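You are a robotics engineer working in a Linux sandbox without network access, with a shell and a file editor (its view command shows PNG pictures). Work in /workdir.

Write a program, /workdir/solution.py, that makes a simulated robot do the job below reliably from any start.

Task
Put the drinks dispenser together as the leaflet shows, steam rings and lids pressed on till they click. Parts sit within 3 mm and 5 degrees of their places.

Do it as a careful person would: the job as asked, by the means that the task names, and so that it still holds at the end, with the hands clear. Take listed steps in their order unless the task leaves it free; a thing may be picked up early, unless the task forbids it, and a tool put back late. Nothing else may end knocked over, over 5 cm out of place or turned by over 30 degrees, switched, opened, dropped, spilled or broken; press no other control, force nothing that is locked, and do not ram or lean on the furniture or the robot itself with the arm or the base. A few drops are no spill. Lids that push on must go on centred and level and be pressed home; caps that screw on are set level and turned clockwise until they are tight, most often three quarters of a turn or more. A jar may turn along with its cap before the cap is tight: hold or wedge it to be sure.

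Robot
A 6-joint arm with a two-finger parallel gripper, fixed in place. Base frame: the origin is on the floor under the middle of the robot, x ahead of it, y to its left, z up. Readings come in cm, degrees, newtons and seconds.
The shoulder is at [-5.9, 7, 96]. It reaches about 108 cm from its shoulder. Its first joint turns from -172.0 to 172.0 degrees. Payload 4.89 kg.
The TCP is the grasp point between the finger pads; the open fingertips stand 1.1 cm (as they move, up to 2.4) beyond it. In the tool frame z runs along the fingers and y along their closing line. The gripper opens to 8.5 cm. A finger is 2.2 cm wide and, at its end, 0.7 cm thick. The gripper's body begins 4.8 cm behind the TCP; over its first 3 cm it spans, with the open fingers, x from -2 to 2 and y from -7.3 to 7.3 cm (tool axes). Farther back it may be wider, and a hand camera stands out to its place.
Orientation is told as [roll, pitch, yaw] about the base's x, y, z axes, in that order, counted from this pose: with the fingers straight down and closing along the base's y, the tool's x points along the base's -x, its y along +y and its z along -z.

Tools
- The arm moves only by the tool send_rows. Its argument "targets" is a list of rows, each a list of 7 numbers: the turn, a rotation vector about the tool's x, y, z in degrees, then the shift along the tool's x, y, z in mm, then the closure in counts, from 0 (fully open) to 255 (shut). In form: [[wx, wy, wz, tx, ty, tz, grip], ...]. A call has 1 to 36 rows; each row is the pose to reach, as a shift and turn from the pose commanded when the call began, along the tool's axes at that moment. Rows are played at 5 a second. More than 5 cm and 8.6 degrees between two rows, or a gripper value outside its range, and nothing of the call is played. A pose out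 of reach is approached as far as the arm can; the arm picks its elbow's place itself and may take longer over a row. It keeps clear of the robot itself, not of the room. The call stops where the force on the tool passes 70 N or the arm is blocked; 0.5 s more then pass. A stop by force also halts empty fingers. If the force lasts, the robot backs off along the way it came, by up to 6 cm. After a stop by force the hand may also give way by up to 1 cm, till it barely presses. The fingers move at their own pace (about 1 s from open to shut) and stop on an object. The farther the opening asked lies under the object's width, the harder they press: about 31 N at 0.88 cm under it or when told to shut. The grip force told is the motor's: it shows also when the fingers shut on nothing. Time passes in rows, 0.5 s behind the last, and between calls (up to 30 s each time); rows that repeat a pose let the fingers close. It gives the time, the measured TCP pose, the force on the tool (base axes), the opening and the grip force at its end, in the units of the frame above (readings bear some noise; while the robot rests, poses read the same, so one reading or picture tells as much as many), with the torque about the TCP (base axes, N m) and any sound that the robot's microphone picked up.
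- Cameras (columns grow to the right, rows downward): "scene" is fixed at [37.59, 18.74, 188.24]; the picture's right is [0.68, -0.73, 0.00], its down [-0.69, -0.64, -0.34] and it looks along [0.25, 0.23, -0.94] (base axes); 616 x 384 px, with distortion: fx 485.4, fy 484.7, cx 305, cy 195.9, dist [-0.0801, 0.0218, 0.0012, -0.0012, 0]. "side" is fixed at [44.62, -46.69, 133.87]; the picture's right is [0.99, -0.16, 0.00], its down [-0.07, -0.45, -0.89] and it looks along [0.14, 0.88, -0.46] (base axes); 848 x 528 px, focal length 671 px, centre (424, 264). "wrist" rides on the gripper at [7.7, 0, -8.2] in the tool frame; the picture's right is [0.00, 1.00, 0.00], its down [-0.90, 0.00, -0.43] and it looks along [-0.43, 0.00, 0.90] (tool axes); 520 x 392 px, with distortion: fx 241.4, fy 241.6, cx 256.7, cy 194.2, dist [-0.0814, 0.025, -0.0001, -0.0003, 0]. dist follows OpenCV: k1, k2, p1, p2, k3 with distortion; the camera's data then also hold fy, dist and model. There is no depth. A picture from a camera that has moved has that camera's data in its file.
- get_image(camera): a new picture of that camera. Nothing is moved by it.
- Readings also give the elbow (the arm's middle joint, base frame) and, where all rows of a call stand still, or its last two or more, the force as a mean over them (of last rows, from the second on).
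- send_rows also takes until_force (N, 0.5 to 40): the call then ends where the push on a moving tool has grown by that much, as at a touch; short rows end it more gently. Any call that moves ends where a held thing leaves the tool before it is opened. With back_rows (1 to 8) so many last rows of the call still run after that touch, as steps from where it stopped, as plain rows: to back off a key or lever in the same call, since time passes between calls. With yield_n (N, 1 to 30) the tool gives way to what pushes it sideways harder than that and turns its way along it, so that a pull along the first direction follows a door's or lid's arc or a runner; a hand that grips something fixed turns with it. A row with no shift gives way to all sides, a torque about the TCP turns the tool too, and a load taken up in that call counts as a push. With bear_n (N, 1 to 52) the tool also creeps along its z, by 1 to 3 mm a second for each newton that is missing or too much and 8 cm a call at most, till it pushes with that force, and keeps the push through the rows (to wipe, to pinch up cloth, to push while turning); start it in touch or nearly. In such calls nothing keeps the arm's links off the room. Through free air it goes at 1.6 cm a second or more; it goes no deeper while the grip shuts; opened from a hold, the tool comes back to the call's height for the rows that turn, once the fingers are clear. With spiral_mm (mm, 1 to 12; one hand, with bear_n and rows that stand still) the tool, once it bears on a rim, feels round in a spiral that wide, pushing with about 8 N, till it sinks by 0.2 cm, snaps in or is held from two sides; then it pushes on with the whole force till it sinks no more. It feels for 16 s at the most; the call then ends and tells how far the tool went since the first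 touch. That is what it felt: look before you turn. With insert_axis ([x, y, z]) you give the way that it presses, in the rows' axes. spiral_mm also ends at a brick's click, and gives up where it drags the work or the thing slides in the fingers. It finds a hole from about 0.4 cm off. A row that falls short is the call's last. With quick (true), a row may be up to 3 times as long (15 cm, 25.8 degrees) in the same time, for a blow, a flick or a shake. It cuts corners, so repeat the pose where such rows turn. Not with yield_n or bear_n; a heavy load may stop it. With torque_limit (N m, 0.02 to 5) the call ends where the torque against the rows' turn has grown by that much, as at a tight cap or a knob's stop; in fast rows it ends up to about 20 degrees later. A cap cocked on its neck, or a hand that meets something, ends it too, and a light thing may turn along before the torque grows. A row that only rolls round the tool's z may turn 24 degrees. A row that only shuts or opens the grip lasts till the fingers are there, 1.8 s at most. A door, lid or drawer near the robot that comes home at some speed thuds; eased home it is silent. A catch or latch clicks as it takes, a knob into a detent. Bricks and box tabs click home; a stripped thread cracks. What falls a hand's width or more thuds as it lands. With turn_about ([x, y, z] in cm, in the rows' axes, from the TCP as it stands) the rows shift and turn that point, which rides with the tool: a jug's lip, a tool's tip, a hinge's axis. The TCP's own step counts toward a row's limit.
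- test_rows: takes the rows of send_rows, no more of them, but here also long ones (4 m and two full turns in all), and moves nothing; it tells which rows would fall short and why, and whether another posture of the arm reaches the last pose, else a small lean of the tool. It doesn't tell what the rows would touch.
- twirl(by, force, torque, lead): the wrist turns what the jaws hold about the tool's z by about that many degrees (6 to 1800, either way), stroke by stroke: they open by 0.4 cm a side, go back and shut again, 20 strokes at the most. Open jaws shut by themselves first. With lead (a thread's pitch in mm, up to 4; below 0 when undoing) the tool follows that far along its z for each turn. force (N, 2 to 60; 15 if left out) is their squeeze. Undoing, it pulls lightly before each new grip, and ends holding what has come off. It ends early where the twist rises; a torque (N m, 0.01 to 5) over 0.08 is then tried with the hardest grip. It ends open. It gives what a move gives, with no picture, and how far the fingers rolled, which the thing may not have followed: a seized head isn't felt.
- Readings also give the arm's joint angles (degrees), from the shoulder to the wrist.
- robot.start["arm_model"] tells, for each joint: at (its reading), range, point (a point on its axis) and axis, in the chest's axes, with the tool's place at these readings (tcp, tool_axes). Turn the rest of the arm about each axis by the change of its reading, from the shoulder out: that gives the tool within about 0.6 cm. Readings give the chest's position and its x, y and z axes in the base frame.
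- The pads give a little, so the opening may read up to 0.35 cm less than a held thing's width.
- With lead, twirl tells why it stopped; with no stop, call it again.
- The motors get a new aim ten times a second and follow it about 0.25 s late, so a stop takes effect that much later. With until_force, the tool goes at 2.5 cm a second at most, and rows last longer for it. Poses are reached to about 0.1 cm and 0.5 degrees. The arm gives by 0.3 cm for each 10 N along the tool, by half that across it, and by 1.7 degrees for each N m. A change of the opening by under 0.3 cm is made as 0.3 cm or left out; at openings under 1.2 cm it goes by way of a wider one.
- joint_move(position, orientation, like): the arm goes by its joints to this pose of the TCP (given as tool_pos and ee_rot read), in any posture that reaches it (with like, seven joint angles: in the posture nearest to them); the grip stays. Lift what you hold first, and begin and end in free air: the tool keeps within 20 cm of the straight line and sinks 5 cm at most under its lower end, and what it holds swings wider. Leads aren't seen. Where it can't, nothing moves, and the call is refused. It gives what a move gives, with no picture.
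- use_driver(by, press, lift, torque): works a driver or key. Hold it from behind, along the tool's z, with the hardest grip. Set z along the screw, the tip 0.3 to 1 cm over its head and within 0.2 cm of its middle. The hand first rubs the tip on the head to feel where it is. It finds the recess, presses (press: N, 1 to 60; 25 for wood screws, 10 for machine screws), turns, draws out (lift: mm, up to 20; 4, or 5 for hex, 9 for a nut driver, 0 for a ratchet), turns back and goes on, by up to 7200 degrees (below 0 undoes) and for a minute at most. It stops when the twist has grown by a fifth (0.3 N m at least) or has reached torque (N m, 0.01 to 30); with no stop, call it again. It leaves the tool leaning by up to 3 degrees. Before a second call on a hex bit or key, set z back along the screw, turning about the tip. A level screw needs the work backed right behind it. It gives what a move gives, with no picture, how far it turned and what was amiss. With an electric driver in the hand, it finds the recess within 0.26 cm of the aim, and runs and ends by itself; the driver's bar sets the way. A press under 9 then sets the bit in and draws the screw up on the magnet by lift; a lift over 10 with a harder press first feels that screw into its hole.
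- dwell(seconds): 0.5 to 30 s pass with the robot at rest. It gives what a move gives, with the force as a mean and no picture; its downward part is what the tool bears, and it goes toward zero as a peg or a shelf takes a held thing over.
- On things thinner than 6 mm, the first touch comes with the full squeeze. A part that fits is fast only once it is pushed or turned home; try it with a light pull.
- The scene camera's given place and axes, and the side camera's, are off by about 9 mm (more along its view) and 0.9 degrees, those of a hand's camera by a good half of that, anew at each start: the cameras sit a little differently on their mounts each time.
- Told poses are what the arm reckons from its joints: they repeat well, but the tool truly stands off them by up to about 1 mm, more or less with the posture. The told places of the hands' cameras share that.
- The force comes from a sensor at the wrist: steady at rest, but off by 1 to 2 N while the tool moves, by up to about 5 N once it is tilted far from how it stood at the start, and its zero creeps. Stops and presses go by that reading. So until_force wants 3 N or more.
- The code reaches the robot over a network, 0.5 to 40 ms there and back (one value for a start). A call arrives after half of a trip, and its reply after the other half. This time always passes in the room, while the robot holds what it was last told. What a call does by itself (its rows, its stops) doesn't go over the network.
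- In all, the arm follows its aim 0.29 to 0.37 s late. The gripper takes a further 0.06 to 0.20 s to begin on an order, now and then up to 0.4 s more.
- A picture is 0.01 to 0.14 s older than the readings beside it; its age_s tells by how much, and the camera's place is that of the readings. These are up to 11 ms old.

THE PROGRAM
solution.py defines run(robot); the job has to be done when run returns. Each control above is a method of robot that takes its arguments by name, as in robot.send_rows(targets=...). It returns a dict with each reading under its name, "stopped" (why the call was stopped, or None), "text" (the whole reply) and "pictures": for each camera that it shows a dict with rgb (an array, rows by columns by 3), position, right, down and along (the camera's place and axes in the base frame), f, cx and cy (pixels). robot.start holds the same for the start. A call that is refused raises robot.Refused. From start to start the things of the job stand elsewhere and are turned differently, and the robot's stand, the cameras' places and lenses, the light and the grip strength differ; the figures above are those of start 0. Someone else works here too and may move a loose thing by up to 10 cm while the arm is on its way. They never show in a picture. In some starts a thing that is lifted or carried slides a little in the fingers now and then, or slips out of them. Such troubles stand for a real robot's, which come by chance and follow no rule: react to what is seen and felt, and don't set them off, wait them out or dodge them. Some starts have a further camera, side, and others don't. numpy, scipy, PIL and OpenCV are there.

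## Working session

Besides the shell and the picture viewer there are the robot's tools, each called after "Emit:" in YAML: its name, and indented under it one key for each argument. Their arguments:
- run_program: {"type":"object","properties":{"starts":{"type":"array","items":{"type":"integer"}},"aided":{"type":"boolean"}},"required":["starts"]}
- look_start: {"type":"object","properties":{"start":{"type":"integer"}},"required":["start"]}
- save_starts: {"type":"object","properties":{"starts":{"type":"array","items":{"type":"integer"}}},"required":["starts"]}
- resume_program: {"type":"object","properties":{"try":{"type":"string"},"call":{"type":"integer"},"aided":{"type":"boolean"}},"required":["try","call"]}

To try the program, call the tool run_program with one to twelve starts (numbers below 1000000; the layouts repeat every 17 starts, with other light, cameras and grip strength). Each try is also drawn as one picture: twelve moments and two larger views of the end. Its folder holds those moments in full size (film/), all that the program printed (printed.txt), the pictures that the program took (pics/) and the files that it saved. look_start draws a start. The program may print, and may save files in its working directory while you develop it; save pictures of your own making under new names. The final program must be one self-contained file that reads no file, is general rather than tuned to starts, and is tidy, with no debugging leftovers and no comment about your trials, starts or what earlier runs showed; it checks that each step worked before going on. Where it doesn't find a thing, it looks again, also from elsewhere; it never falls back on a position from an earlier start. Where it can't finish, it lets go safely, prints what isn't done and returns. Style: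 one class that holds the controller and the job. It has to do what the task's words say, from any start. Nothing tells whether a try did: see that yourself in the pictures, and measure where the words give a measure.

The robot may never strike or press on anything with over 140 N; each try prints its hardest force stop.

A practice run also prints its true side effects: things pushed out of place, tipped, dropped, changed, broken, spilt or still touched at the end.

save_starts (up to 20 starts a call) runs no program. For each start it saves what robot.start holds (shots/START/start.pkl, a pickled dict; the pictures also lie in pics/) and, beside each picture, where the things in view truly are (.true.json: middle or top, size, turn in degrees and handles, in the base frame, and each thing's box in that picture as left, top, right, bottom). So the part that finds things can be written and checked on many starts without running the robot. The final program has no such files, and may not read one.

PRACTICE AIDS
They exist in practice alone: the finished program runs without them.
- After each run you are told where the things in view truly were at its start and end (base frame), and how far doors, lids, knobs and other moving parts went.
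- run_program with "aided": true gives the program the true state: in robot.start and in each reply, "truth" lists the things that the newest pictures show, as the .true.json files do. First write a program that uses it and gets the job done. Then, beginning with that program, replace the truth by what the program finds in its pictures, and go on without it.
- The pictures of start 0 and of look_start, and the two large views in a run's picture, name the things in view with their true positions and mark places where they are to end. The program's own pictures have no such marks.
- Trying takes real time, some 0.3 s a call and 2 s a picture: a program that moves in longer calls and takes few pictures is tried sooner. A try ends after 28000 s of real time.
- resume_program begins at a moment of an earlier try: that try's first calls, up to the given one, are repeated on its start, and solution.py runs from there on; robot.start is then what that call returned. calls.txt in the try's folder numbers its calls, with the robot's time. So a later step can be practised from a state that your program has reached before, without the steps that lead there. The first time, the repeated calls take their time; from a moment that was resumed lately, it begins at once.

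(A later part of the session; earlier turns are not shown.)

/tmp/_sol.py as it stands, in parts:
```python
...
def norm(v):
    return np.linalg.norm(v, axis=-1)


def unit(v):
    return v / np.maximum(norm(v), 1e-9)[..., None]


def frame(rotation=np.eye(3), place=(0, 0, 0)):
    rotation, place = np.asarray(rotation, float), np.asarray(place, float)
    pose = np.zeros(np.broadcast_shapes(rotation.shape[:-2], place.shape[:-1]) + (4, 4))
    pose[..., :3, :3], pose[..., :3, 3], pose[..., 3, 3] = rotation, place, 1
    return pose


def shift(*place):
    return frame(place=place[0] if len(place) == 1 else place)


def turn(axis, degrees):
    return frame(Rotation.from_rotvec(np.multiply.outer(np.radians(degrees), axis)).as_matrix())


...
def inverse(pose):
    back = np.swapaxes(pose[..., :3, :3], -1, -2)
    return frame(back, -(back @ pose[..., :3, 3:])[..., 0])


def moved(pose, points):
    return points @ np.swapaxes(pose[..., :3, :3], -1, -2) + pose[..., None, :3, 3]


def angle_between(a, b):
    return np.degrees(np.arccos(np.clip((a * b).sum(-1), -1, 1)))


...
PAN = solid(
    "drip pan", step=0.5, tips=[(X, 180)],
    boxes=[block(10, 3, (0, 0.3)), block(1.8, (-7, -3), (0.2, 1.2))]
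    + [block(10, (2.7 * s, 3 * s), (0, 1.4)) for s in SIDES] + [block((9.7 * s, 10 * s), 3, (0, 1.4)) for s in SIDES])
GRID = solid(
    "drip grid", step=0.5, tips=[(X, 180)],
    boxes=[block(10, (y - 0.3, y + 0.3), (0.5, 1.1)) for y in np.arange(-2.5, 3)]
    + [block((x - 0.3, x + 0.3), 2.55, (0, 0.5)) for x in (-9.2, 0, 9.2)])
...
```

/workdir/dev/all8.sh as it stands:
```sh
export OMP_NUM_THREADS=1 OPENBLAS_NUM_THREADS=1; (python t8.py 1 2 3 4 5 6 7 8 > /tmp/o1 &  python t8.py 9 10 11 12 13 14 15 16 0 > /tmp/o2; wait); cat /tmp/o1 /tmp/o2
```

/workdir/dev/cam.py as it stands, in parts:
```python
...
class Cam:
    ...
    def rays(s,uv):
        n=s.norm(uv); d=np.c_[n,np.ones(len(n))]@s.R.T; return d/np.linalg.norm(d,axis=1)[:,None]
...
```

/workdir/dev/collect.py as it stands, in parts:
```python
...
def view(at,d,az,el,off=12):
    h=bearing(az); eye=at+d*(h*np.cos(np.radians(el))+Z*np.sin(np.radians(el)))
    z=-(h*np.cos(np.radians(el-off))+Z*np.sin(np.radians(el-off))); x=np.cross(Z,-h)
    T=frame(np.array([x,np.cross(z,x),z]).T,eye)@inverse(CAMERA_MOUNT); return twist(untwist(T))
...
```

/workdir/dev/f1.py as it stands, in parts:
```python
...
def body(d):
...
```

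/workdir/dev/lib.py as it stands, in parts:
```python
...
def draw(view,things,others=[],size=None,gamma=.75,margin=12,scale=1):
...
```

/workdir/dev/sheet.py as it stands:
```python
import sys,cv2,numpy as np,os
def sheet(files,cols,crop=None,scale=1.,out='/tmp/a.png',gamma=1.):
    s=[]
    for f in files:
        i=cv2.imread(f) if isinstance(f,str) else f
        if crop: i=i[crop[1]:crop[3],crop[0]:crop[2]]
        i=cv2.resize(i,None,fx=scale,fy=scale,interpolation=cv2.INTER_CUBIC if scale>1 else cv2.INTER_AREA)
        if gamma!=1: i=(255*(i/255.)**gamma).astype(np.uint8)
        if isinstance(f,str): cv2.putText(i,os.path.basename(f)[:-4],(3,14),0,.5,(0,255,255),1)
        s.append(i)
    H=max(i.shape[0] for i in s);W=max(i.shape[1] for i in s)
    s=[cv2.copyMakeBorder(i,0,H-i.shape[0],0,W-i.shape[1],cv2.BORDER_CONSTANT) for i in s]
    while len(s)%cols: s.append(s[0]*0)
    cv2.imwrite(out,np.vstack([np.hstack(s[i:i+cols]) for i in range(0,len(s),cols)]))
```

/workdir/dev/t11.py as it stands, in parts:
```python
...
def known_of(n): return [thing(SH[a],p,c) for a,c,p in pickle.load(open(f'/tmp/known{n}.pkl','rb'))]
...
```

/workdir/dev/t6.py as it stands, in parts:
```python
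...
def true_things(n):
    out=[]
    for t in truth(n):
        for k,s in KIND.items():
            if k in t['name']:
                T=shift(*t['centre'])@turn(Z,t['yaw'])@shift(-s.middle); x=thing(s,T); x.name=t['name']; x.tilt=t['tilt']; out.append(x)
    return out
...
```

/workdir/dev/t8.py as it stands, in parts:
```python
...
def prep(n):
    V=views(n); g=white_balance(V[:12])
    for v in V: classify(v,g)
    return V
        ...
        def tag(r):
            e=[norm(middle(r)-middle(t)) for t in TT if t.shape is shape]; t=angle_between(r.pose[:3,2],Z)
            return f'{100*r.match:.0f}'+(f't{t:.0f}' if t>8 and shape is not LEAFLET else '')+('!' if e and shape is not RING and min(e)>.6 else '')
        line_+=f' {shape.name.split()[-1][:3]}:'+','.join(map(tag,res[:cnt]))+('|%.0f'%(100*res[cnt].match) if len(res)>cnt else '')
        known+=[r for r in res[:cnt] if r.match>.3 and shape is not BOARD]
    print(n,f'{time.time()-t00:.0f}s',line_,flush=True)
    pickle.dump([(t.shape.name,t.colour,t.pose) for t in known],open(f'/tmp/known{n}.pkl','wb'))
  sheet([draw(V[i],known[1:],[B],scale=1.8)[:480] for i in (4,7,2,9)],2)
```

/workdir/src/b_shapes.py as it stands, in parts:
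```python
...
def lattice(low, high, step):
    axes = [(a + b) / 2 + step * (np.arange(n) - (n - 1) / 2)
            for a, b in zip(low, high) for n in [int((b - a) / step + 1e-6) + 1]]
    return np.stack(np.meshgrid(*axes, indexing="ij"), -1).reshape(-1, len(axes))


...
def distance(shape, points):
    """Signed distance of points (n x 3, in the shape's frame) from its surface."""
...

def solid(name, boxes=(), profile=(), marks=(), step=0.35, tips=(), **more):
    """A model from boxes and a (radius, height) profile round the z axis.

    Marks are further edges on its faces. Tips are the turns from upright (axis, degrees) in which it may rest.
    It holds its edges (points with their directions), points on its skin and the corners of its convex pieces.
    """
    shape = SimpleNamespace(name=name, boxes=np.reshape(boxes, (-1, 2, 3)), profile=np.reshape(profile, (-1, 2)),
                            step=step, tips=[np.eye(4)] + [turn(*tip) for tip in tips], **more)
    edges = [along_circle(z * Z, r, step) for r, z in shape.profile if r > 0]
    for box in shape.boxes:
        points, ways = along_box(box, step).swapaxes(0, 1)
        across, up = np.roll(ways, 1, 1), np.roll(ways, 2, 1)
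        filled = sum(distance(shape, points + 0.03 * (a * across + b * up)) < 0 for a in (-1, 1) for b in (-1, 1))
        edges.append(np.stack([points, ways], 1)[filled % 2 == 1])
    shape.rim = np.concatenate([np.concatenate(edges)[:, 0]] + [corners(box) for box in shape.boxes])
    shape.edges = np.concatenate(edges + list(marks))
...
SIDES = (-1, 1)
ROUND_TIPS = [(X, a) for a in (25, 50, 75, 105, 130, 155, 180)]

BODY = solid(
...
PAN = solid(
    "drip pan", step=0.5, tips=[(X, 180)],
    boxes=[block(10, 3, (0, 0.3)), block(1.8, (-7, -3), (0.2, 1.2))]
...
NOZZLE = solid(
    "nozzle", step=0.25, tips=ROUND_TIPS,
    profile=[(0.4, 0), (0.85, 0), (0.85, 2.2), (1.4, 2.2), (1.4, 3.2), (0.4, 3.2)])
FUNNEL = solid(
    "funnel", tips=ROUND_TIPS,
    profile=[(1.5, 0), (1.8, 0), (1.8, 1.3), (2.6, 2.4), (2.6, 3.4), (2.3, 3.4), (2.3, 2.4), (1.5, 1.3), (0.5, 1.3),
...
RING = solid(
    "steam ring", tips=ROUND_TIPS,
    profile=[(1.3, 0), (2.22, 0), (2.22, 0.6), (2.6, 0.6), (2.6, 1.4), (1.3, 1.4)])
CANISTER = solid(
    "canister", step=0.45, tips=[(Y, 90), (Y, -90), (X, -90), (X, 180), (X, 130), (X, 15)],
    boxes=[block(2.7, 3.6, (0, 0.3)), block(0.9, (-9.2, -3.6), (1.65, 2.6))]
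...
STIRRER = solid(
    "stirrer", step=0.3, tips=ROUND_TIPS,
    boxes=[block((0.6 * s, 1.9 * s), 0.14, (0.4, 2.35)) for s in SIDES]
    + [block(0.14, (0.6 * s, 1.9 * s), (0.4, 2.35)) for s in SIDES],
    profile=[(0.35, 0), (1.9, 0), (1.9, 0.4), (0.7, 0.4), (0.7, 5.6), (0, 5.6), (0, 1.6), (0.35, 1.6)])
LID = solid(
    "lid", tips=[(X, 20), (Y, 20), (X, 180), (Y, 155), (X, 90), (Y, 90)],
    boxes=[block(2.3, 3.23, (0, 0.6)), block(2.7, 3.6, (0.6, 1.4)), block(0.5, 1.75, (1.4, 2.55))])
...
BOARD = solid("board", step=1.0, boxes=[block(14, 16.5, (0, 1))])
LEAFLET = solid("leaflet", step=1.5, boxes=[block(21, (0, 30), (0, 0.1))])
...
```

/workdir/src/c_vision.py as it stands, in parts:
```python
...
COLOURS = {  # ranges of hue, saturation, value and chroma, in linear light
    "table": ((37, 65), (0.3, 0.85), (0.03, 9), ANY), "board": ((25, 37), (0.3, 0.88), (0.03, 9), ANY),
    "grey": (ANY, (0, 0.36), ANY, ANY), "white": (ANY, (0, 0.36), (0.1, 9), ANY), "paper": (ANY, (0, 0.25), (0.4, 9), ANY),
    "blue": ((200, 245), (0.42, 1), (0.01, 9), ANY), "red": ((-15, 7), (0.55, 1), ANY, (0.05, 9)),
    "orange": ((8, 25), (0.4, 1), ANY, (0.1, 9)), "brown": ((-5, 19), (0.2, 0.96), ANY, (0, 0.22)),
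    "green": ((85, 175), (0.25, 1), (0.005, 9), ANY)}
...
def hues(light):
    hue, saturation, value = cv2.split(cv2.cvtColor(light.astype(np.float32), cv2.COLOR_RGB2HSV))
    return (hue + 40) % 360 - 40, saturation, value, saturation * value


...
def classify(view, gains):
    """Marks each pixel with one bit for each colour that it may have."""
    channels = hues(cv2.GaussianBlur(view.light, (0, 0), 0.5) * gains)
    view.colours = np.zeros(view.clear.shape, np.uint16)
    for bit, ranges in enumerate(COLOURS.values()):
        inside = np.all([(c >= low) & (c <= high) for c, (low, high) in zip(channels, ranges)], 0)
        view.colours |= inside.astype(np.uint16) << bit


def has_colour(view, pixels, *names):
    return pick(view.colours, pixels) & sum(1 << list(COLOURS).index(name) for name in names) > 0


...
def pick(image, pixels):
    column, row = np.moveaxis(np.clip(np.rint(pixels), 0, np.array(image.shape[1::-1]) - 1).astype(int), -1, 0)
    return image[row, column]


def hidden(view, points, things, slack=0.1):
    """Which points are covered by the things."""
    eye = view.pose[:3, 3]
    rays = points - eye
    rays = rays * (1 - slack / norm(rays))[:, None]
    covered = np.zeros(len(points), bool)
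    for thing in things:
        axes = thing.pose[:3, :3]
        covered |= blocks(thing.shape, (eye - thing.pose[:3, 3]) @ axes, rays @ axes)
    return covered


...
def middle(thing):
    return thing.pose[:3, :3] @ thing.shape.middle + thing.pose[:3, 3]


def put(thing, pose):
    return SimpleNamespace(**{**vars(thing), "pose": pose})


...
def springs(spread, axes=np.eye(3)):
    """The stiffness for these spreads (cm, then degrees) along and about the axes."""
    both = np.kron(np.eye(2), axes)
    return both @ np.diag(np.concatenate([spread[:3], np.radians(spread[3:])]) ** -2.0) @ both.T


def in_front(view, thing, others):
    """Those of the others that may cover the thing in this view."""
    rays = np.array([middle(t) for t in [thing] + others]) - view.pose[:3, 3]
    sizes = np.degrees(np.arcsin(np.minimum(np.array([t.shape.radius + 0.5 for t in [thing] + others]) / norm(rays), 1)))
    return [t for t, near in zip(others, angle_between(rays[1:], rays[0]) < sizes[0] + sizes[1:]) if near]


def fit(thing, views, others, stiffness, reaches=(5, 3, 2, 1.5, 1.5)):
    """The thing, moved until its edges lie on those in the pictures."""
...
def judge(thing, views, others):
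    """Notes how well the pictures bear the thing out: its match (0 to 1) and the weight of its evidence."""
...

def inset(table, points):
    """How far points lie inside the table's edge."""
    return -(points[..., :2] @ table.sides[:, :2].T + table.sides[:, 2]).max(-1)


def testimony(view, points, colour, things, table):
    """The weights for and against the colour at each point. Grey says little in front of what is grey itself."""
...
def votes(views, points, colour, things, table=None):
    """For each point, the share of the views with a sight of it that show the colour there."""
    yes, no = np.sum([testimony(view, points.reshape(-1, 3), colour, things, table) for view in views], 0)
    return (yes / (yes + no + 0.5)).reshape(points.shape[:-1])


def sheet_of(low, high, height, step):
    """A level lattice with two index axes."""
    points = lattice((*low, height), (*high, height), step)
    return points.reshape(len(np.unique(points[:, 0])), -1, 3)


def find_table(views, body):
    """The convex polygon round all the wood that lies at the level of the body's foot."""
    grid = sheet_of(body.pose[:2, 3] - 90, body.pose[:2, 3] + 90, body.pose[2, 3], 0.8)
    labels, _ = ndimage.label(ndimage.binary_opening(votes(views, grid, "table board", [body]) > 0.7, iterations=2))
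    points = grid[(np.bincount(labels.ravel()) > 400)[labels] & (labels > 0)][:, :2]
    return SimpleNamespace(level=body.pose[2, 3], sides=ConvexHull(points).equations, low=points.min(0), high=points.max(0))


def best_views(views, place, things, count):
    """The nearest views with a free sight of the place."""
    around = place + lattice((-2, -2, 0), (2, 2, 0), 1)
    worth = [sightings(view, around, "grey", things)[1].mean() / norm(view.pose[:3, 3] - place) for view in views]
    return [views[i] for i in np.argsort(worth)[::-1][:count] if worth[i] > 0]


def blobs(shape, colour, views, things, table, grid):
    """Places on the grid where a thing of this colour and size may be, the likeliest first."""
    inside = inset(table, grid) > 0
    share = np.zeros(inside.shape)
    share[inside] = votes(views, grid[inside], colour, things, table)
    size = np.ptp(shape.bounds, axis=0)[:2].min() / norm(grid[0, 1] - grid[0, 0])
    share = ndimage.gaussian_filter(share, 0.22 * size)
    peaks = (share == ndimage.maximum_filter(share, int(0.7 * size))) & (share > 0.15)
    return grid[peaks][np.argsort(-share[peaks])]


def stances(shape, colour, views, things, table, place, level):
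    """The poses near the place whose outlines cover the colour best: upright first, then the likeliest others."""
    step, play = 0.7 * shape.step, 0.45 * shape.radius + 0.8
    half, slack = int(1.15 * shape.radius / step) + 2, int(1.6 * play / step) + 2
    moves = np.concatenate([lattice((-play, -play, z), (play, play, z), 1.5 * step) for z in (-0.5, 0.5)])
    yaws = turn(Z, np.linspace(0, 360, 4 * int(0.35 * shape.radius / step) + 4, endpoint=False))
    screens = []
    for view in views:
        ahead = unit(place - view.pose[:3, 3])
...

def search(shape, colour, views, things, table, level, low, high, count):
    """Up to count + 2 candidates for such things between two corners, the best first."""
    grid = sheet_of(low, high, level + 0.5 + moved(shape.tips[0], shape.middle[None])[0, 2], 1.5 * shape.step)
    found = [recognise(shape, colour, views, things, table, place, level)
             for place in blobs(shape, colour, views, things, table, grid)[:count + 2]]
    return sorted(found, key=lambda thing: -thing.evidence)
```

View /tmp/a.png

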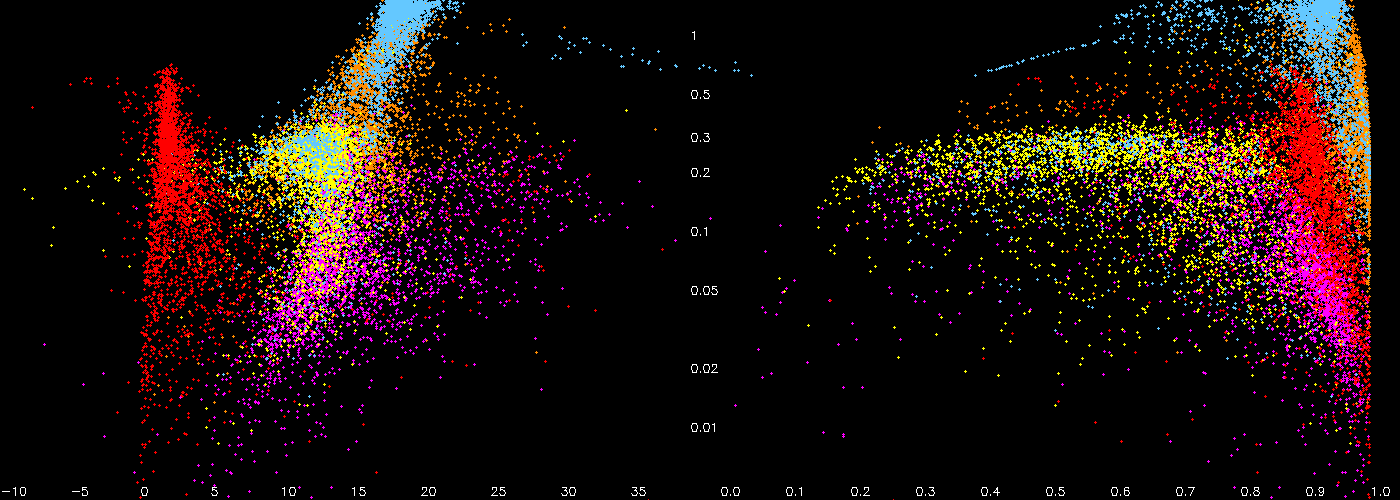

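```bash
cd /workdir; python - <<'E'
s=open('src/c_vision.py').read()
a=s.index('ANY = '); b=s.index('WOOD = ')
s=s[:a]+'COLOURS = ("table", "board", "grey", "white", "paper", "blue", "red", "orange", "brown", "green")\n'+s[b:]
a=s.index('    channels = hues(cv2'); b=s.index('def has_colour')
s=s[:a]+'''    hue, saturation, value, chroma = hues(cv2.GaussianBlur(view.light, (0, 0), 0.5) * gains)

    def tinted(low, high, least):
        return (hue > low) & (hue <= high) & (saturation > least)

    grey, vivid = saturation < 0.36, (chroma > 0.44) | ((saturation > 0.955) & (chroma > 0.08))
    masks = (tinted(37, 65, 0.3), tinted(24, 37, 0.3) & ~vivid | tinted(28, 37, 0.3), grey, grey & (value > 0.1),
             (saturation < 0.25) & (value > 0.3), tinted(200, 245, 0.42), tinted(-15, 7, 0.7) & (chroma > 0.03),
             tinted(7, 26, 0.4) & vivid, tinted(4, 21, 0.2) & ~vivid, tinted(85, 175, 0.25))
    view.colours = sum(mask.astype(np.uint16) << bit for bit, mask in enumerate(masks))


'''+s[b:]
s=s.replace("list(COLOURS).index","COLOURS.index").replace("return (hue + 40) % 360 - 40,","return (hue + 40) % 360 - 40,")
open('src/c_vision.py','w').write(s)
E
cd dev; cat > t12.py <<'E'
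from t11 import *
ims=[]
for n in (0,10,5):
    V=prep(n); K=known_of(n); TT=true_things(n); R=find_table(V,K[0])
    for shape in (PAN,GRID):
        t=[t for t in TT if t.shape is shape][0]; t.colour='grey'; others=[k for k in K if k.shape not in (PAN,GRID)]
        W=best_views(V,middle(t),others,6); f=judge(fit(t,W,others,springs((1,1,.6,8,8,20)),(2,2,1.5)),W,others)
        print(n,shape.name,pp(inverse(t.pose)@f.pose),round(f.match,2),round(f.evidence,1)); ims.append(draw(W[0],[f],others,600))
        for m,p in stances(shape,'grey',W,others,R,middle(t)+[1,1,0],74):
            g=judge(fit(put(t,p),W,others,springs((1,1,.6,8,8,20)),(4,4,3,3,2,2,1.5)),W,others); print('    ',round(m),pp(inverse(t.pose)@p),pp(inverse(t.pose)@g.pose),round(g.match,2),round(g.evidence,1))
sheet([i[130:470] for i in ims],3)
E
python t12.py
```

```text
0 drip pan [ 0.01  0.06 -0.18 -1.13  0.08 -0.21] 0.55 12.9
     4162 [ 0.37  0.3   0.    0.    0.   -0.  ] [ 0.08  0.29 -0.39 -2.8   0.16 -0.44] 0.55 13.1
     4162 [  0.37   0.3    1.4  180.     0.   180.  ] [   0.05    0.41    0.84 -174.55   -0.42  179.98] 0.64 16.1
0 drip grid [-0.04 -0.02 -0.07  1.1  -0.04 -0.09] 0.72 32.0
     3431 [  -0.37    0.3    -0.95    0.      0.   -175.91] [  -0.24    0.18   -0.95    4.81    0.54 -175.64] 0.51 17.0
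     3460 [   0.     -0.07    1.15  180.      0.   -175.91] [  -0.05   -0.02    1.1  -177.45    1.51 -176.32] 0.49 16.0
10 drip pan [ 0.04  0.08 -0.11 -1.57  0.04 -0.05] 0.51 11.7
     4284 [ 0.37  0.3   0.    0.    0.   -0.  ] [ 0.06  0.29 -0.29 -3.02  0.15  0.12] 0.57 14.4
     4284 [  0.37   0.3    1.4  180.     0.   180.  ] [   0.05    0.35    0.99 -174.51    0.23  179.91] 0.65 17.3
10 drip grid [ 0.06 -0.02 -0.12  0.92 -0.3  -0.04] 0.71 31.4
     3533 [   0.     -0.07    0.05    0.      0.   -175.91] [   0.04   -0.05   -0.2     2.32    0.35 -176.43] 0.53 18.5
     3532 [   0.     -0.07    1.15  180.      0.   -175.91] [  -0.05   -0.02    1.08 -179.06   -0.03 -176.15] 0.49 16.3
5 drip pan [-0.08  0.12 -0.03 -0.45  0.31 -0.05] 0.4 7.1
     4998 [ 0.   -0.07  0.    0.    0.   -0.  ] [-0.08  0.26 -0.18 -3.14  0.01 -0.03] 0.45 9.6
     4998 [  0.    -0.07   1.4  180.     0.   180.  ] [   0.03    0.46    0.84 -174.68    0.14  179.88] 0.52 11.9
5 drip grid [-0.02 -0.04 -0.13 -0.46 -0.22  0.01] 0.54 19.1
     4039 [   0.     -0.07    0.05    0.      0.   -175.91] [  -0.05   -0.12   -0.03    3.76    0.13 -176.29] 0.38 8.6
     4009 [   0.     -0.07    1.15  180.      0.   -175.91] [   0.19   -0.      1.15 -176.58   -0.4  -176.34] 0.36 7.0
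```

View /tmp/a.png

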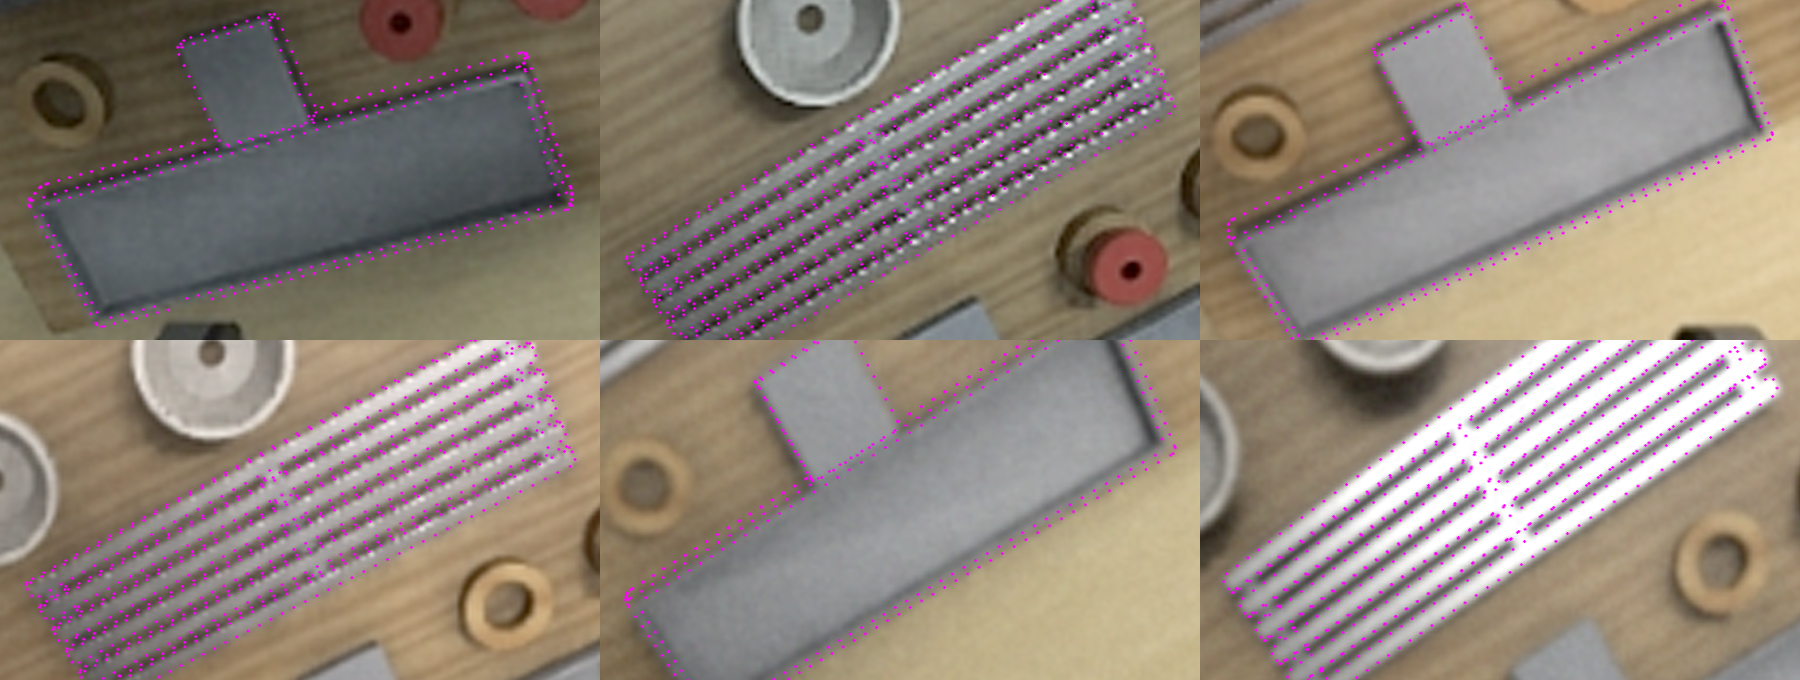

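```bash
cd /workdir; python - <<'E'
s=open('src/b_shapes.py').read()
s=s.replace(' tips=[(X, 180)],','')
open('src/b_shapes.py','w').write(s)
s=open('src/c_vision.py').read()
a=s.index("def stances("); b=s.index("def search(")
s=s[:a]+'''def coverage(shape, poses, moves, screens):
    """For each pose and move, how much of the colour the shape's outline covers on the screens, less the rest."""
    merit = np.zeros((len(poses), len(moves)))
    centre = poses[0, :3, :3] @ shape.middle + poses[0, :3, 3]
    for screen in screens:
        def cast(points):
            local = (points - screen.eye) @ screen.axes.T
            return local[..., :2] / local[..., 2:] * screen.scale

        half = int(1.2 * shape.radius / screen.step) + 2
        pieces = [np.int32(8 * (cast(moved(poses, piece)) - cast(centre) + half)) for piece in shape.pieces]
        for i in range(len(poses)):
            mask = np.zeros((2 * half + 1,) * 2, np.float32)
            for piece in pieces:
                cv2.fillConvexPoly(mask, cv2.convexHull(piece[i]), 1, shift=3)
            sums = cv2.matchTemplate(screen.weights, mask, cv2.TM_CCORR)
            merit[i] += pick(sums, cast(centre + moves) + len(sums) // 2)
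    return merit


def stances(shape, colour, views, things, table, place, level):
    """The poses near the place whose outlines cover the colour best: upright first, then the likeliest others."""
    step, play = 0.7 * shape.step, 0.5 * shape.radius + 0.8
    half = int((1.2 * shape.radius + 1.6 * play) / step) + 4
    screens = []
    for view in views:
        eye, ahead = view.pose[:3, 3], unit(place - view.pose[:3, 3])
        right = unit(np.cross(view.pose[:3, 1], ahead))
        axes = np.array([right, np.cross(ahead, right), ahead])
        yes, no = testimony(view, place + step * lattice((-half, -half), (half, half), 1)[:, ::-1] @ axes[:2],
                            colour, things, table)
        screens.append(SimpleNamespace(eye=eye, axes=axes, step=step, scale=norm(place - eye) / step,
                                       weights=np.float32(yes - 0.8 * no).reshape(2 * half + 1, -1)))

    def best(tip):
        centre = np.array([*place[:2], level + 0.5 - moved(tip, shape.rim - shape.middle)[:, 2].min()])
        for yaws, span, gap in ((np.arange(0, 360, 15), play, 1.5 * step), (np.arange(-10, 11, 2), 4 * step, step)):
            turned = turn(Z, yaws) @ tip
            moves = np.concatenate([lattice((-span, -span, z), (span, span, z), gap) for z in (-0.5, 0.5)])
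            merit = coverage(shape, shift(centre) @ turned @ shift(-shape.middle), moves, screens)
            yaw, move = np.unravel_index(merit.argmax(), merit.shape)
            tip, centre = turned[yaw], centre + moves[move] * (1, 1, 0)
        return merit.max(), shift(centre + moves[move] * Z) @ tip @ shift(-shape.middle)

    yield best(shape.tips[0])
    yield from sorted(map(best, shape.tips[1:]), key=lambda found: -found[0])[:3]


def tilt(thing):
    return angle_between(thing.pose[:3, 2], Z)


def levelled(pose):
    """The pose, turned upright about its origin."""
    axis = unit(np.cross(pose[:3, 2], Z))
    return frame(turn(axis, angle_between(pose[:3, 2], Z))[:3, :3] @ pose[:3, :3], pose[:3, 3])


def settle(thing, views, others, levels):
    """Prefers the thing standing flat on the nearest of these levels, where the pictures allow that."""
    thing = judge(thing, views, others)
    height = min(levels, key=lambda z: abs(z - thing.pose[2, 3]))
    if tilt(thing) > 10 or abs(height - thing.pose[2, 3]) > 0.6:
        return thing
    flat = put(thing, shift(0, 0, height - thing.pose[2, 3]) @ levelled(thing.pose))
    flat = judge(fit(flat, views, others, springs((1, 1, 0.005, 0.03, 0.03, 10)), (3, 2, 1.5, 1.5)), views, others)
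    return flat if flat.match > (0.75 if thing.shape is PAN else 0.9) * thing.match else thing


def recognise(shape, colour, views, things, table, place, level):
    """The thing that best explains the pictures near the place."""
    views = best_views(views, place, things, 6 if shape.radius < 12 else 12)
    best = SimpleNamespace(shape=shape, colour=colour, pose=shift(place - shape.middle), views=views, match=0, evidence=-99)
    near = [t for t in things if any(in_front(view, best, [t]) for view in views)]
    reaches = [max(1, 1.6 * shape.step) * r for r in (4, 3)] + [3, 2, 2, 1.5]
    for merit, pose in stances(shape, colour, views, near, table, place, level) if views else ():
        for spin in () if merit <= 0 else (0, 30, 60) if shape is STIRRER else (0,):
            thing = fit(put(best, pose @ turn(Z, spin)), views, near, springs((1, 1, 0.6, 8, 8, 20)), reaches)
            best = max(best, settle(thing, views, near, (level, level + 1)), key=lambda t: t.evidence)
        if best.match > 0.66:
            break
    return best


'''+s[b:]
open('src/c_vision.py','w').write(s)
s=open('dev/t8.py').read()
s=s.replace("        known+=[r","""        for r in res[:cnt]:
            if (r.match<.42 and not (shape is NOZZLE and r.match>.34) or tag(r).endswith('!') or shape is LEAFLET and r.match<.7) and r.views:
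                im=np.hstack([draw(v,[r],known,230,margin=40) for v in r.views[:2]]); cv2.putText(im,f'{n} {shape.name} {col} {tag(r)}',(3,14),0,.5,(0,255,255),1); cv2.imwrite(f'/tmp/f_{n:02}_{len(glob.glob(f"/tmp/f_{n:02}_*"))}.png',im)
        known+=[r""")
s=s[:s.index("  sheet([draw")]
open('dev/t8.py','w').write(s)
E
cd dev; sed -i '1i rm -f /tmp/f_*.png' all8.sh; cat >> all8.sh <<'E'
python -c "
import glob,cv2
from sheet import sheet
f=sorted(glob.glob('/tmp/f_*.png')); print(len(f)); sheet([cv2.imread(x) for x in f[:24]],4)"
E
bash all8.sh
```

```text
1 42s  lea:82|42 can:58|56 can:49|49 can:52|21 lid:54|35 lid:46|23 lid:55|29 rin:67,64,66|39 noz:45,37t112!,36t12 pan:41|35 gri:66|66 fun:69,68,65|24 sti:60,59,60|14 boa:72,30
2 35s  lea:79|57 can:63|25 can:61|24 can:63|21 lid:70|41 lid:57|20 lid:69|43 rin:73t15,74,73|43 noz:65,63,47 pan:53|39 gri:67|66 fun:81,79,78|30 sti:78,77,35!|34 boa:86,76
3 41s  lea:86|47 can:64|21 can:65|65 can:58|13 lid:62t14|24 lid:49|42 lid:65|27 rin:76,72,70|42 noz:60,54,55 pan:48|38 gri:60|60 fun:73,68t18,27t74!|23 sti:69,69,65|32 boa:78,58
4 37s  lea:79|29 can:61|0 can:60|59 can:62|60 lid:67t14|31 lid:56|29 lid:68|36 rin:73,71,70|50 noz:64,55t79,42t74 pan:54|41 gri:57|56 fun:81,80,79|23 sti:76,63t101,48t46!|38 boa:83,80
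5 44s  lea:80|65 can:54|26 can:52|49 can:53|24 lid:47|30 lid:49|29 lid:50|42 rin:60,62,39t49|35 noz:56,45t77,41 pan:43|32 gri:52|50 fun:72,64,62|22 sti:59,58,45!|16 boa:70,56
6 42s  lea:88|56 can:52|16 can:43|24 can:52|53 lid:50|31 lid:46|21 lid:49|25 rin:61,33t109 noz:54,45t174,45 pan:37|29 gri:51|51 fun:65,65,27t75!|21 sti:56,53,31t154!|18 boa:68,48|0
7 40s  lea:92|21 can:62|61 can:66|65 can:65|28 lid:69|24 lid:61|28 lid:68|27 rin:75,75,46t104|42 noz:61,57,53t59 pan:50|31 gri:20!|11 fun:78,16t107!,12t56!|13 sti:36t53!,35t133!,24t109!|16 boa:84,75|0
8 46s  lea:73|60 can:54t178|0 can:47|46 can:53|18 lid:50t17|0 lid:43|19 lid:50|30 rin:62,62,57|36 noz:45,42,42 pan:40|31 gri:54|53 fun:66,63,44t71|26 sti:57,57,53|6 boa:68,53|0
9 42s  lea:92|46 can:50|23 can:55|55 can:48|50 lid:52t17|17 lid:45|29 lid:51|28 rin:65,58,41t51|33 noz:48,40t78,38 pan:36|26 gri:54|53 fun:70,65,55|25 sti:62,58,56t17|31 boa:73,29|17
10 38s  lea:84|87 can:58t178|56 can:53|53 can:63|62 lid:67|31 lid:58|27 lid:69|25 rin:75,74t22,72|35 noz:68,62,55 pan:51|44 gri:68|63 fun:80,79,80|30 sti:77,78,77|35 boa:78,75|21
11 45s  lea:90|27 can:65t180|65 can:59|59 can:62|29 lid:64|24 lid:54|21 lid:64|39 rin:67,63,63|40 noz:52,49,48 pan:52|47 gri:54|19 fun:71,70,70|20 sti:43t79!,42t79!,32t79!|32 boa:80,53|0
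12 41s  lea:76|49 can:53|13 can:49|12 can:52|21 lid:52|24 lid:49|18 lid:44|37 rin:58,57,56|36 noz:39,37t74,36|0 pan:41|26 gri:47|48 fun:67,61,22t75!|21 sti:63,61,58|9 boa:71,51
13 38s  lea:92|37 can:62|62 can:54|54 can:62|62 lid:70|41 lid:57|25 lid:69t15|29 rin:74t18,74,42t106|45 noz:72,70,68 pan:53|42 gri:65|65 fun:78,78,75|26 sti:78,75,34t156!|30 boa:81,44|35
14 43s  lea:80|6 can:51|24 can:51t180|49 can:54|20 lid:47|32 lid:46|30 lid:55t11|24 rin:60,57,35t127|27 noz:56,45,43 pan:44|27 gri:52|51 fun:69,65,62|20 sti:65,55,19t55!|10 boa:74,22
15 35s  lea:88|37 can:61|59 can:58|57 can:63|63 lid:67|33 lid:55|20 lid:72|26 rin:77,73,73|42 noz:63,56,52 pan:49|30 gri:55|53 fun:80,80,75|29 sti:73,75,71|17 boa:83,75
16 32s  lea:92|76 can:63|23 can:59|16 can:65|24 lid:70t14|37 lid:55|29 lid:74|27 rin:76,47t27,46t26|44 noz:70,68,42t74 pan:61|42 gri:72|61 fun:82,80,79|28 sti:77,77,74|23 boa:84,73
0 38s  lea:91|8 can:65|65 can:60|60 can:64|31 lid:70|36 lid:65|35 lid:70|30 rin:76,74,70|41 noz:67,62,53 pan:55|41 gri:71|69 fun:80,80,72t24|39 sti:76,70t86,37t52!|19 boa:85,72
33
```

View /tmp/a.png

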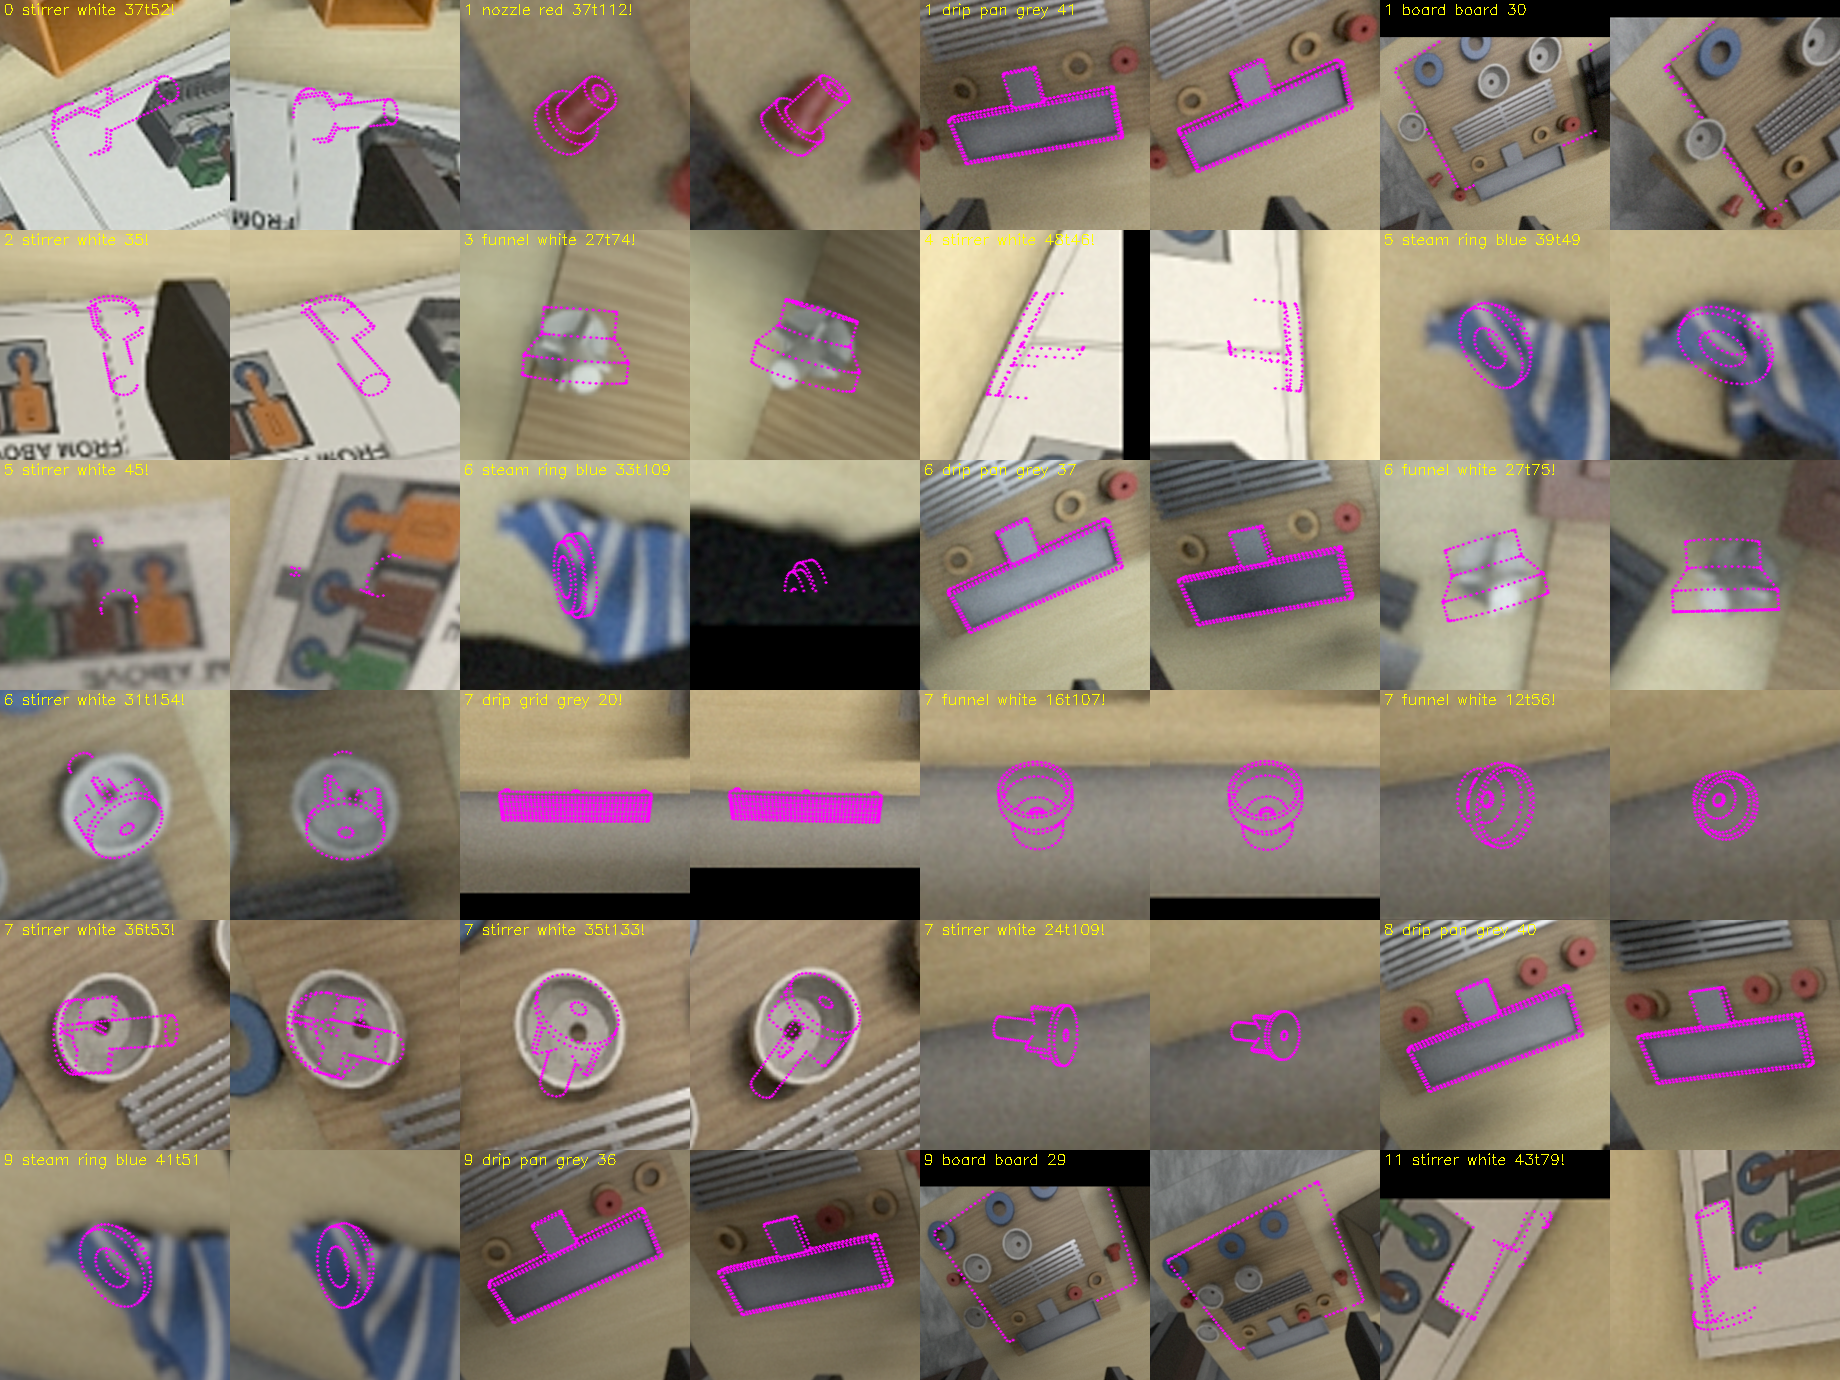

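```bash
cd /workdir; python - <<'E'
s=open('src/b_shapes.py').read()
s=s.replace("step=0.35, tips=(), **more):","step=0.35, rests=(), leans=(), **more):")
s=s.replace("Marks are further edges on its faces. Tips are the turns from upright (axis, degrees) in which it may rest.","Marks are further edges on its faces. Rests and leans are the turns from upright (axis, degrees) in which it\n    may lie on the flat or be propped up.")
s=s.replace("step=step, tips=[np.eye(4)] + [turn(*tip) for tip in tips], **more)","step=step, rests=[np.eye(4)] + [turn(*tip) for tip in rests], **more)\n    shape.tips = shape.rests + [turn(*tip) for tip in leans]\n    shape.round = len(shape.profile) > 0 and shape.profile[:, 0].max() > 1")
s=s.replace("ROUND_TIPS = [(X, a) for a in (25, 50, 75, 105, 130, 155, 180)]\n","LEANS = [(X, a) for a in (25, 50, 130, 155)]\n")
s=s.replace('"nozzle", step=0.25, tips=ROUND_TIPS,','"nozzle", step=0.25, rests=[(X, 76), (X, 180)], leans=LEANS + [(X, 100)],')
s=s.replace('"funnel", tips=ROUND_TIPS,','"funnel", rests=[(X, 71.6), (X, 180)], leans=LEANS + [(X, 100)],')
s=s.replace('"steam ring", tips=ROUND_TIPS,','"steam ring", rests=[(X, 90), (X, 180)], leans=LEANS,')
s=s.replace('"stirrer", step=0.3, tips=ROUND_TIPS,','"stirrer", step=0.3, rests=[(X, 90), (X, 103)], leans=LEANS + [(X, 70)],')
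s=s.replace('tips=[(Y, 90), (Y, -90), (X, -90), (X, 180), (X, 130), (X, 15)],','rests=[(Y, 90), (Y, -90), (X, -90), (X, 180)], leans=[(X, 125), (X, 15)],')
s=s.replace('tips=[(X, 20), (Y, 20), (X, 180), (Y, 155), (X, 90), (Y, 90)],','rests=[(X, 180), (Y, 152), (Y, -152)], leans=[(X, 20), (Y, 20), (X, 80), (Y, 80)],')
open('src/b_shapes.py','w').write(s)
s=open('src/c_vision.py').read()
a=s.index("def levelled("); b=s.index("def recognise(")
s=s[:a]+'''def aligned(pose, axis, towards):
    """The pose, turned about its origin by the least that brings an axis (base frame) to a new direction."""
    return frame(turn(unit(np.cross(axis, towards)), angle_between(axis, towards))[:3, :3] @ pose[:3, :3], pose[:3, 3])


def lowest(thing):
    return moved(thing.pose, thing.shape.rim)[:, 2].min()


def settle(thing, views, others, levels):
    """Prefers the thing at rest on the nearest of these levels, where the pictures allow that."""
    shape, up = thing.shape, thing.pose[2, :3]
    rests = np.array(shape.rests)[:, 2, :3]
    if shape.round:
        rests = np.column_stack([norm(rests[:, :2])[:, None] * unit(up[:2]), rests[:, 2]])
    rest = rests[np.argmax(rests @ up)]
    thing = judge(thing, views, others)
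    flat = put(thing, aligned(thing.pose @ shift(shape.middle), thing.pose[:3, :3] @ rest, Z) @ shift(-shape.middle))
    drop = min((z - lowest(flat) for z in levels), key=abs)
    if angle_between(rest, up) > 14 or abs(drop) > 0.7:
        return thing
    flat = fit(put(flat, shift(drop * Z) @ flat.pose), views, others, springs((1, 1, 0.005, 0.03, 0.03, 10)), (3, 2, 1.5, 1.5))
    flat = judge(flat, views, others)
    flat.evidence *= 1.5 if shape is PAN else 1.3 if rest[2] > 0.99 else 1.15
    return max(flat, thing, key=lambda t: t.evidence)


def overlap(thing, others):
    """How deep the thing reaches into the others."""
    skin = moved(thing.pose, thing.shape.skin)
    return max([0] + [(1.5 if t.shape is LEAFLET else 0) - distance(t.shape, moved(inverse(t.pose), skin)).min() for t in others
                      if norm(middle(t) - middle(thing)) < t.shape.radius + thing.shape.radius])


'''+s[b:]
a=s.index("def search(")
s=s[:a]+'''def search(shape, colour, views, things, table, level, low, high, count):
    """Up to so many such things between two corners, the best first."""
    grid = sheet_of(low, high, level + 0.5 + moved(shape.tips[0], shape.middle[None])[0, 2], 1.5 * shape.step)
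    found = []
    for place in blobs(shape, colour, views, things, table, grid)[:count + 6]:
        sure = [t for t in found if t.match > SURE]
        if len(sure) >= count:
            break
        if all(norm(middle(t) - place) > 0.7 * shape.radius for t in sure):
            found.append(recognise(shape, colour, views, things + sure, table, place, level))
    kept = []
    for thing in sorted(found, key=lambda t: -t.evidence):
        apart = all(norm(middle(t) - middle(thing)) > 0.9 * shape.radius for t in kept)
        if thing.match > LIKELY and apart and (shape is BOARD or overlap(thing, things) < 0.5):
            kept.append(thing)
    return kept[:count]
'''
s=s.replace('''        if best.match > 0.66:
            break''','''        if best.match > SURE + 0.08:
            break''')
s=s.replace("def inset(",'''SURE, LIKELY = 0.52, 0.3


def inset(''')
s=s.replace('''        yes, no = testimony(view, place + step * lattice((-half, -half), (half, half), 1)[:, ::-1] @ axes[:2],
                            colour, things, table)''','''        rays = place - eye + step * lattice((-half, -half), (half, half), 1)[:, ::-1] @ axes[:2]
        yes, no = testimony(view, eye + rays * (eye[2] - place[2]) / np.maximum(-rays[:, 2:], 1), colour, things, table)''')
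s=s.replace('''    labels, _ = ndimage.label(ndimage.binary_opening(votes(views, grid, "table board", [body]) > 0.7, iterations=2))
    points = grid[(np.bincount(labels.ravel()) > 400)[labels] & (labels > 0)][:, :2]
    return SimpleNamespace(level=body.pose[2, 3], sides=ConvexHull(points).equations, low=points.min(0), high=points.max(0))
''','''    wood = ndimage.binary_opening(votes(views, grid, "table board", [body]) > 0.7)
    labels, _ = ndimage.label(ndimage.binary_dilation(wood, iterations=3))
    points = grid[wood & (np.bincount(labels[wood], minlength=labels.max() + 1) > 400)[labels]][:, :2]
    return SimpleNamespace(level=body.pose[2, 3], sides=ConvexHull(points).equations, low=points.min(0), high=points.max(0))
''')
s=s.replace("    inside = inset(table, grid) > 0\n","    inside = (inset(table, grid) > 0) & (norm(grid[..., :2]) < 112 + shape.radius / 2)\n")
s=s.replace('''    share[inside] = votes(''','''    for thing in things:
        if thing.shape is LEAFLET:
            inside[inside] = distance(LEAFLET, moved(inverse(thing.pose), grid[inside])) > 2.5
    share[inside] = votes(''')
open('src/c_vision.py','w').write(s)
s=open('dev/t8.py').read()
s=s.replace("+('|%.0f'%(100*res[cnt].match) if len(res)>cnt else '')","+' MISSING'*(cnt-len(res))")
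s=s.replace("(r.match<.42 and not (shape is NOZZLE and r.match>.34)","(r.match<.42 and not (shape in (NOZZLE,PAN) and r.match>.34)")
s=s.replace("known+=[r for r in res[:cnt] if r.match>.3 and shape is not BOARD]","known+=res")
open('dev/t8.py','w').write(s)
E
cd dev; bash all8.sh
```

```text
1 26s  lea:82 can:56 can:49 can:52 lid:53 lid:47 lid:55 rin:67,64,66 noz:45,39t91,36 pan:42 gri:65 fun:69,68,65 sti:60,59,60 boa:72,56
2 29s  lea:69 can:63 can:63 can:63 lid:70 lid:57 lid:69 rin:73,73,73t15 noz:65,63,47 pan:53 gri:67 fun:81,79,78 sti:78,77 MISSING boa:86,76
3 21s  lea:86 can:64 can:65 can:58 lid:62t13 lid:49 lid:65 rin:75,72,70 noz:60,54,55 pan:48 gri:60 fun:72,73,68t18 sti:69,69,65 boa:78,58
4 15s  lea:83 can:61 can:60 can:62 lid:67t14 lid:56 lid:66 rin:73,71,70 noz:64,54t76,41t76 pan:54 gri:60 fun:81,81,79 sti:76,76,63t101 boa:83,80
5 33s  lea:80 can:54 can:52 can:54 lid:47 lid:50 lid:56 rin:60,61,61 noz:56,44t76,41 pan:43 gri:52 fun:72,64,62 sti:59,59,58 boa:71,56
6 43s  lea:87 can:52 can:41 can:53 lid:50 lid:46 lid:49 rin:62,61,60 noz:53,45t180,45 pan:37 gri:51 fun:65,65,62 sti:56,55,53 boa:69,50
7 23s  lea:90 can:61 can:65 can:65 lid:69 lid:61 lid:68 rin:75,70,64 noz:61,56,53t59 pan:50 gri:66 fun:80,77,78 sti:77,73,71 boa:84,75
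8 39s  lea:73 can:51 can:47 can:53 lid:50t17 lid:43 lid:51 rin:62,62,59 noz:46,42,42 pan:39 gri:53 fun:66,63,45t72 sti:57,57,54 boa:68,53
9 41s  lea:88 can:50 can:55 can:48 lid:52t17 lid:45 lid:50 rin:64,64,58 noz:47,38,38t76 pan:36 gri:53 fun:70,65,55 sti:62,58,56t17 boa:73,58
10 18s  lea:84 can:56 can:53 can:62 lid:67 lid:57 lid:69 rin:73,72,73t22 noz:68,62,55 pan:52 gri:58! fun:81,80,79 sti:77,78,77 boa:78,75
11 22s  lea:90 can:62 can:59 can:62 lid:64 lid:54 lid:64 rin:67,62,63 noz:52,49,48 pan:52 gri:54 fun:71,70,70 sti:77,73,61 boa:82,64
12 35s  lea:76 can:53 can:49 can:52 lid:52 lid:49 lid:44 rin:58,57,55 noz:40,36,37t74 pan:40 gri:47 fun:67,60,60 sti:63,61,58 boa:71,51
13 16s  lea:91 can:62 can:54 can:62 lid:70 lid:57 lid:66t11 rin:75,74,74t18 noz:72,70,68 pan:53 gri:65 fun:78,78,75 sti:78,75,74 boa:81,59
14 38s  lea:80 can:51 can:49 can:54 lid:47 lid:46 lid:53t12 rin:60,56,54t18 noz:56,45,43 pan:44 gri:52 fun:69,65,62 sti:65,55,55 boa:73,47
15 17s  lea:89 can:59 can:57 can:63 lid:67 lid:55 lid:71 rin:77,73,73 noz:63,56,53 pan:49 gri:53 fun:80,79,75 sti:73,75,71 boa:83,75
16 13s  lea:60 can:63 can:59 can:65 lid:70t14 lid:55 lid:74 rin:71,70,65 noz:70,68,40t76 pan:61 gri:61! fun:82,80,79 sti:77,77,74 boa:84,73
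0 16s  lea:91 can:65 can:60 can:64 lid:70 lid:65 lid:70 rin:76,74,70 noz:67,62,54 pan:55 gri:71 fun:80,80,72t24 sti:76,72,68t90 boa:85,72
5
```

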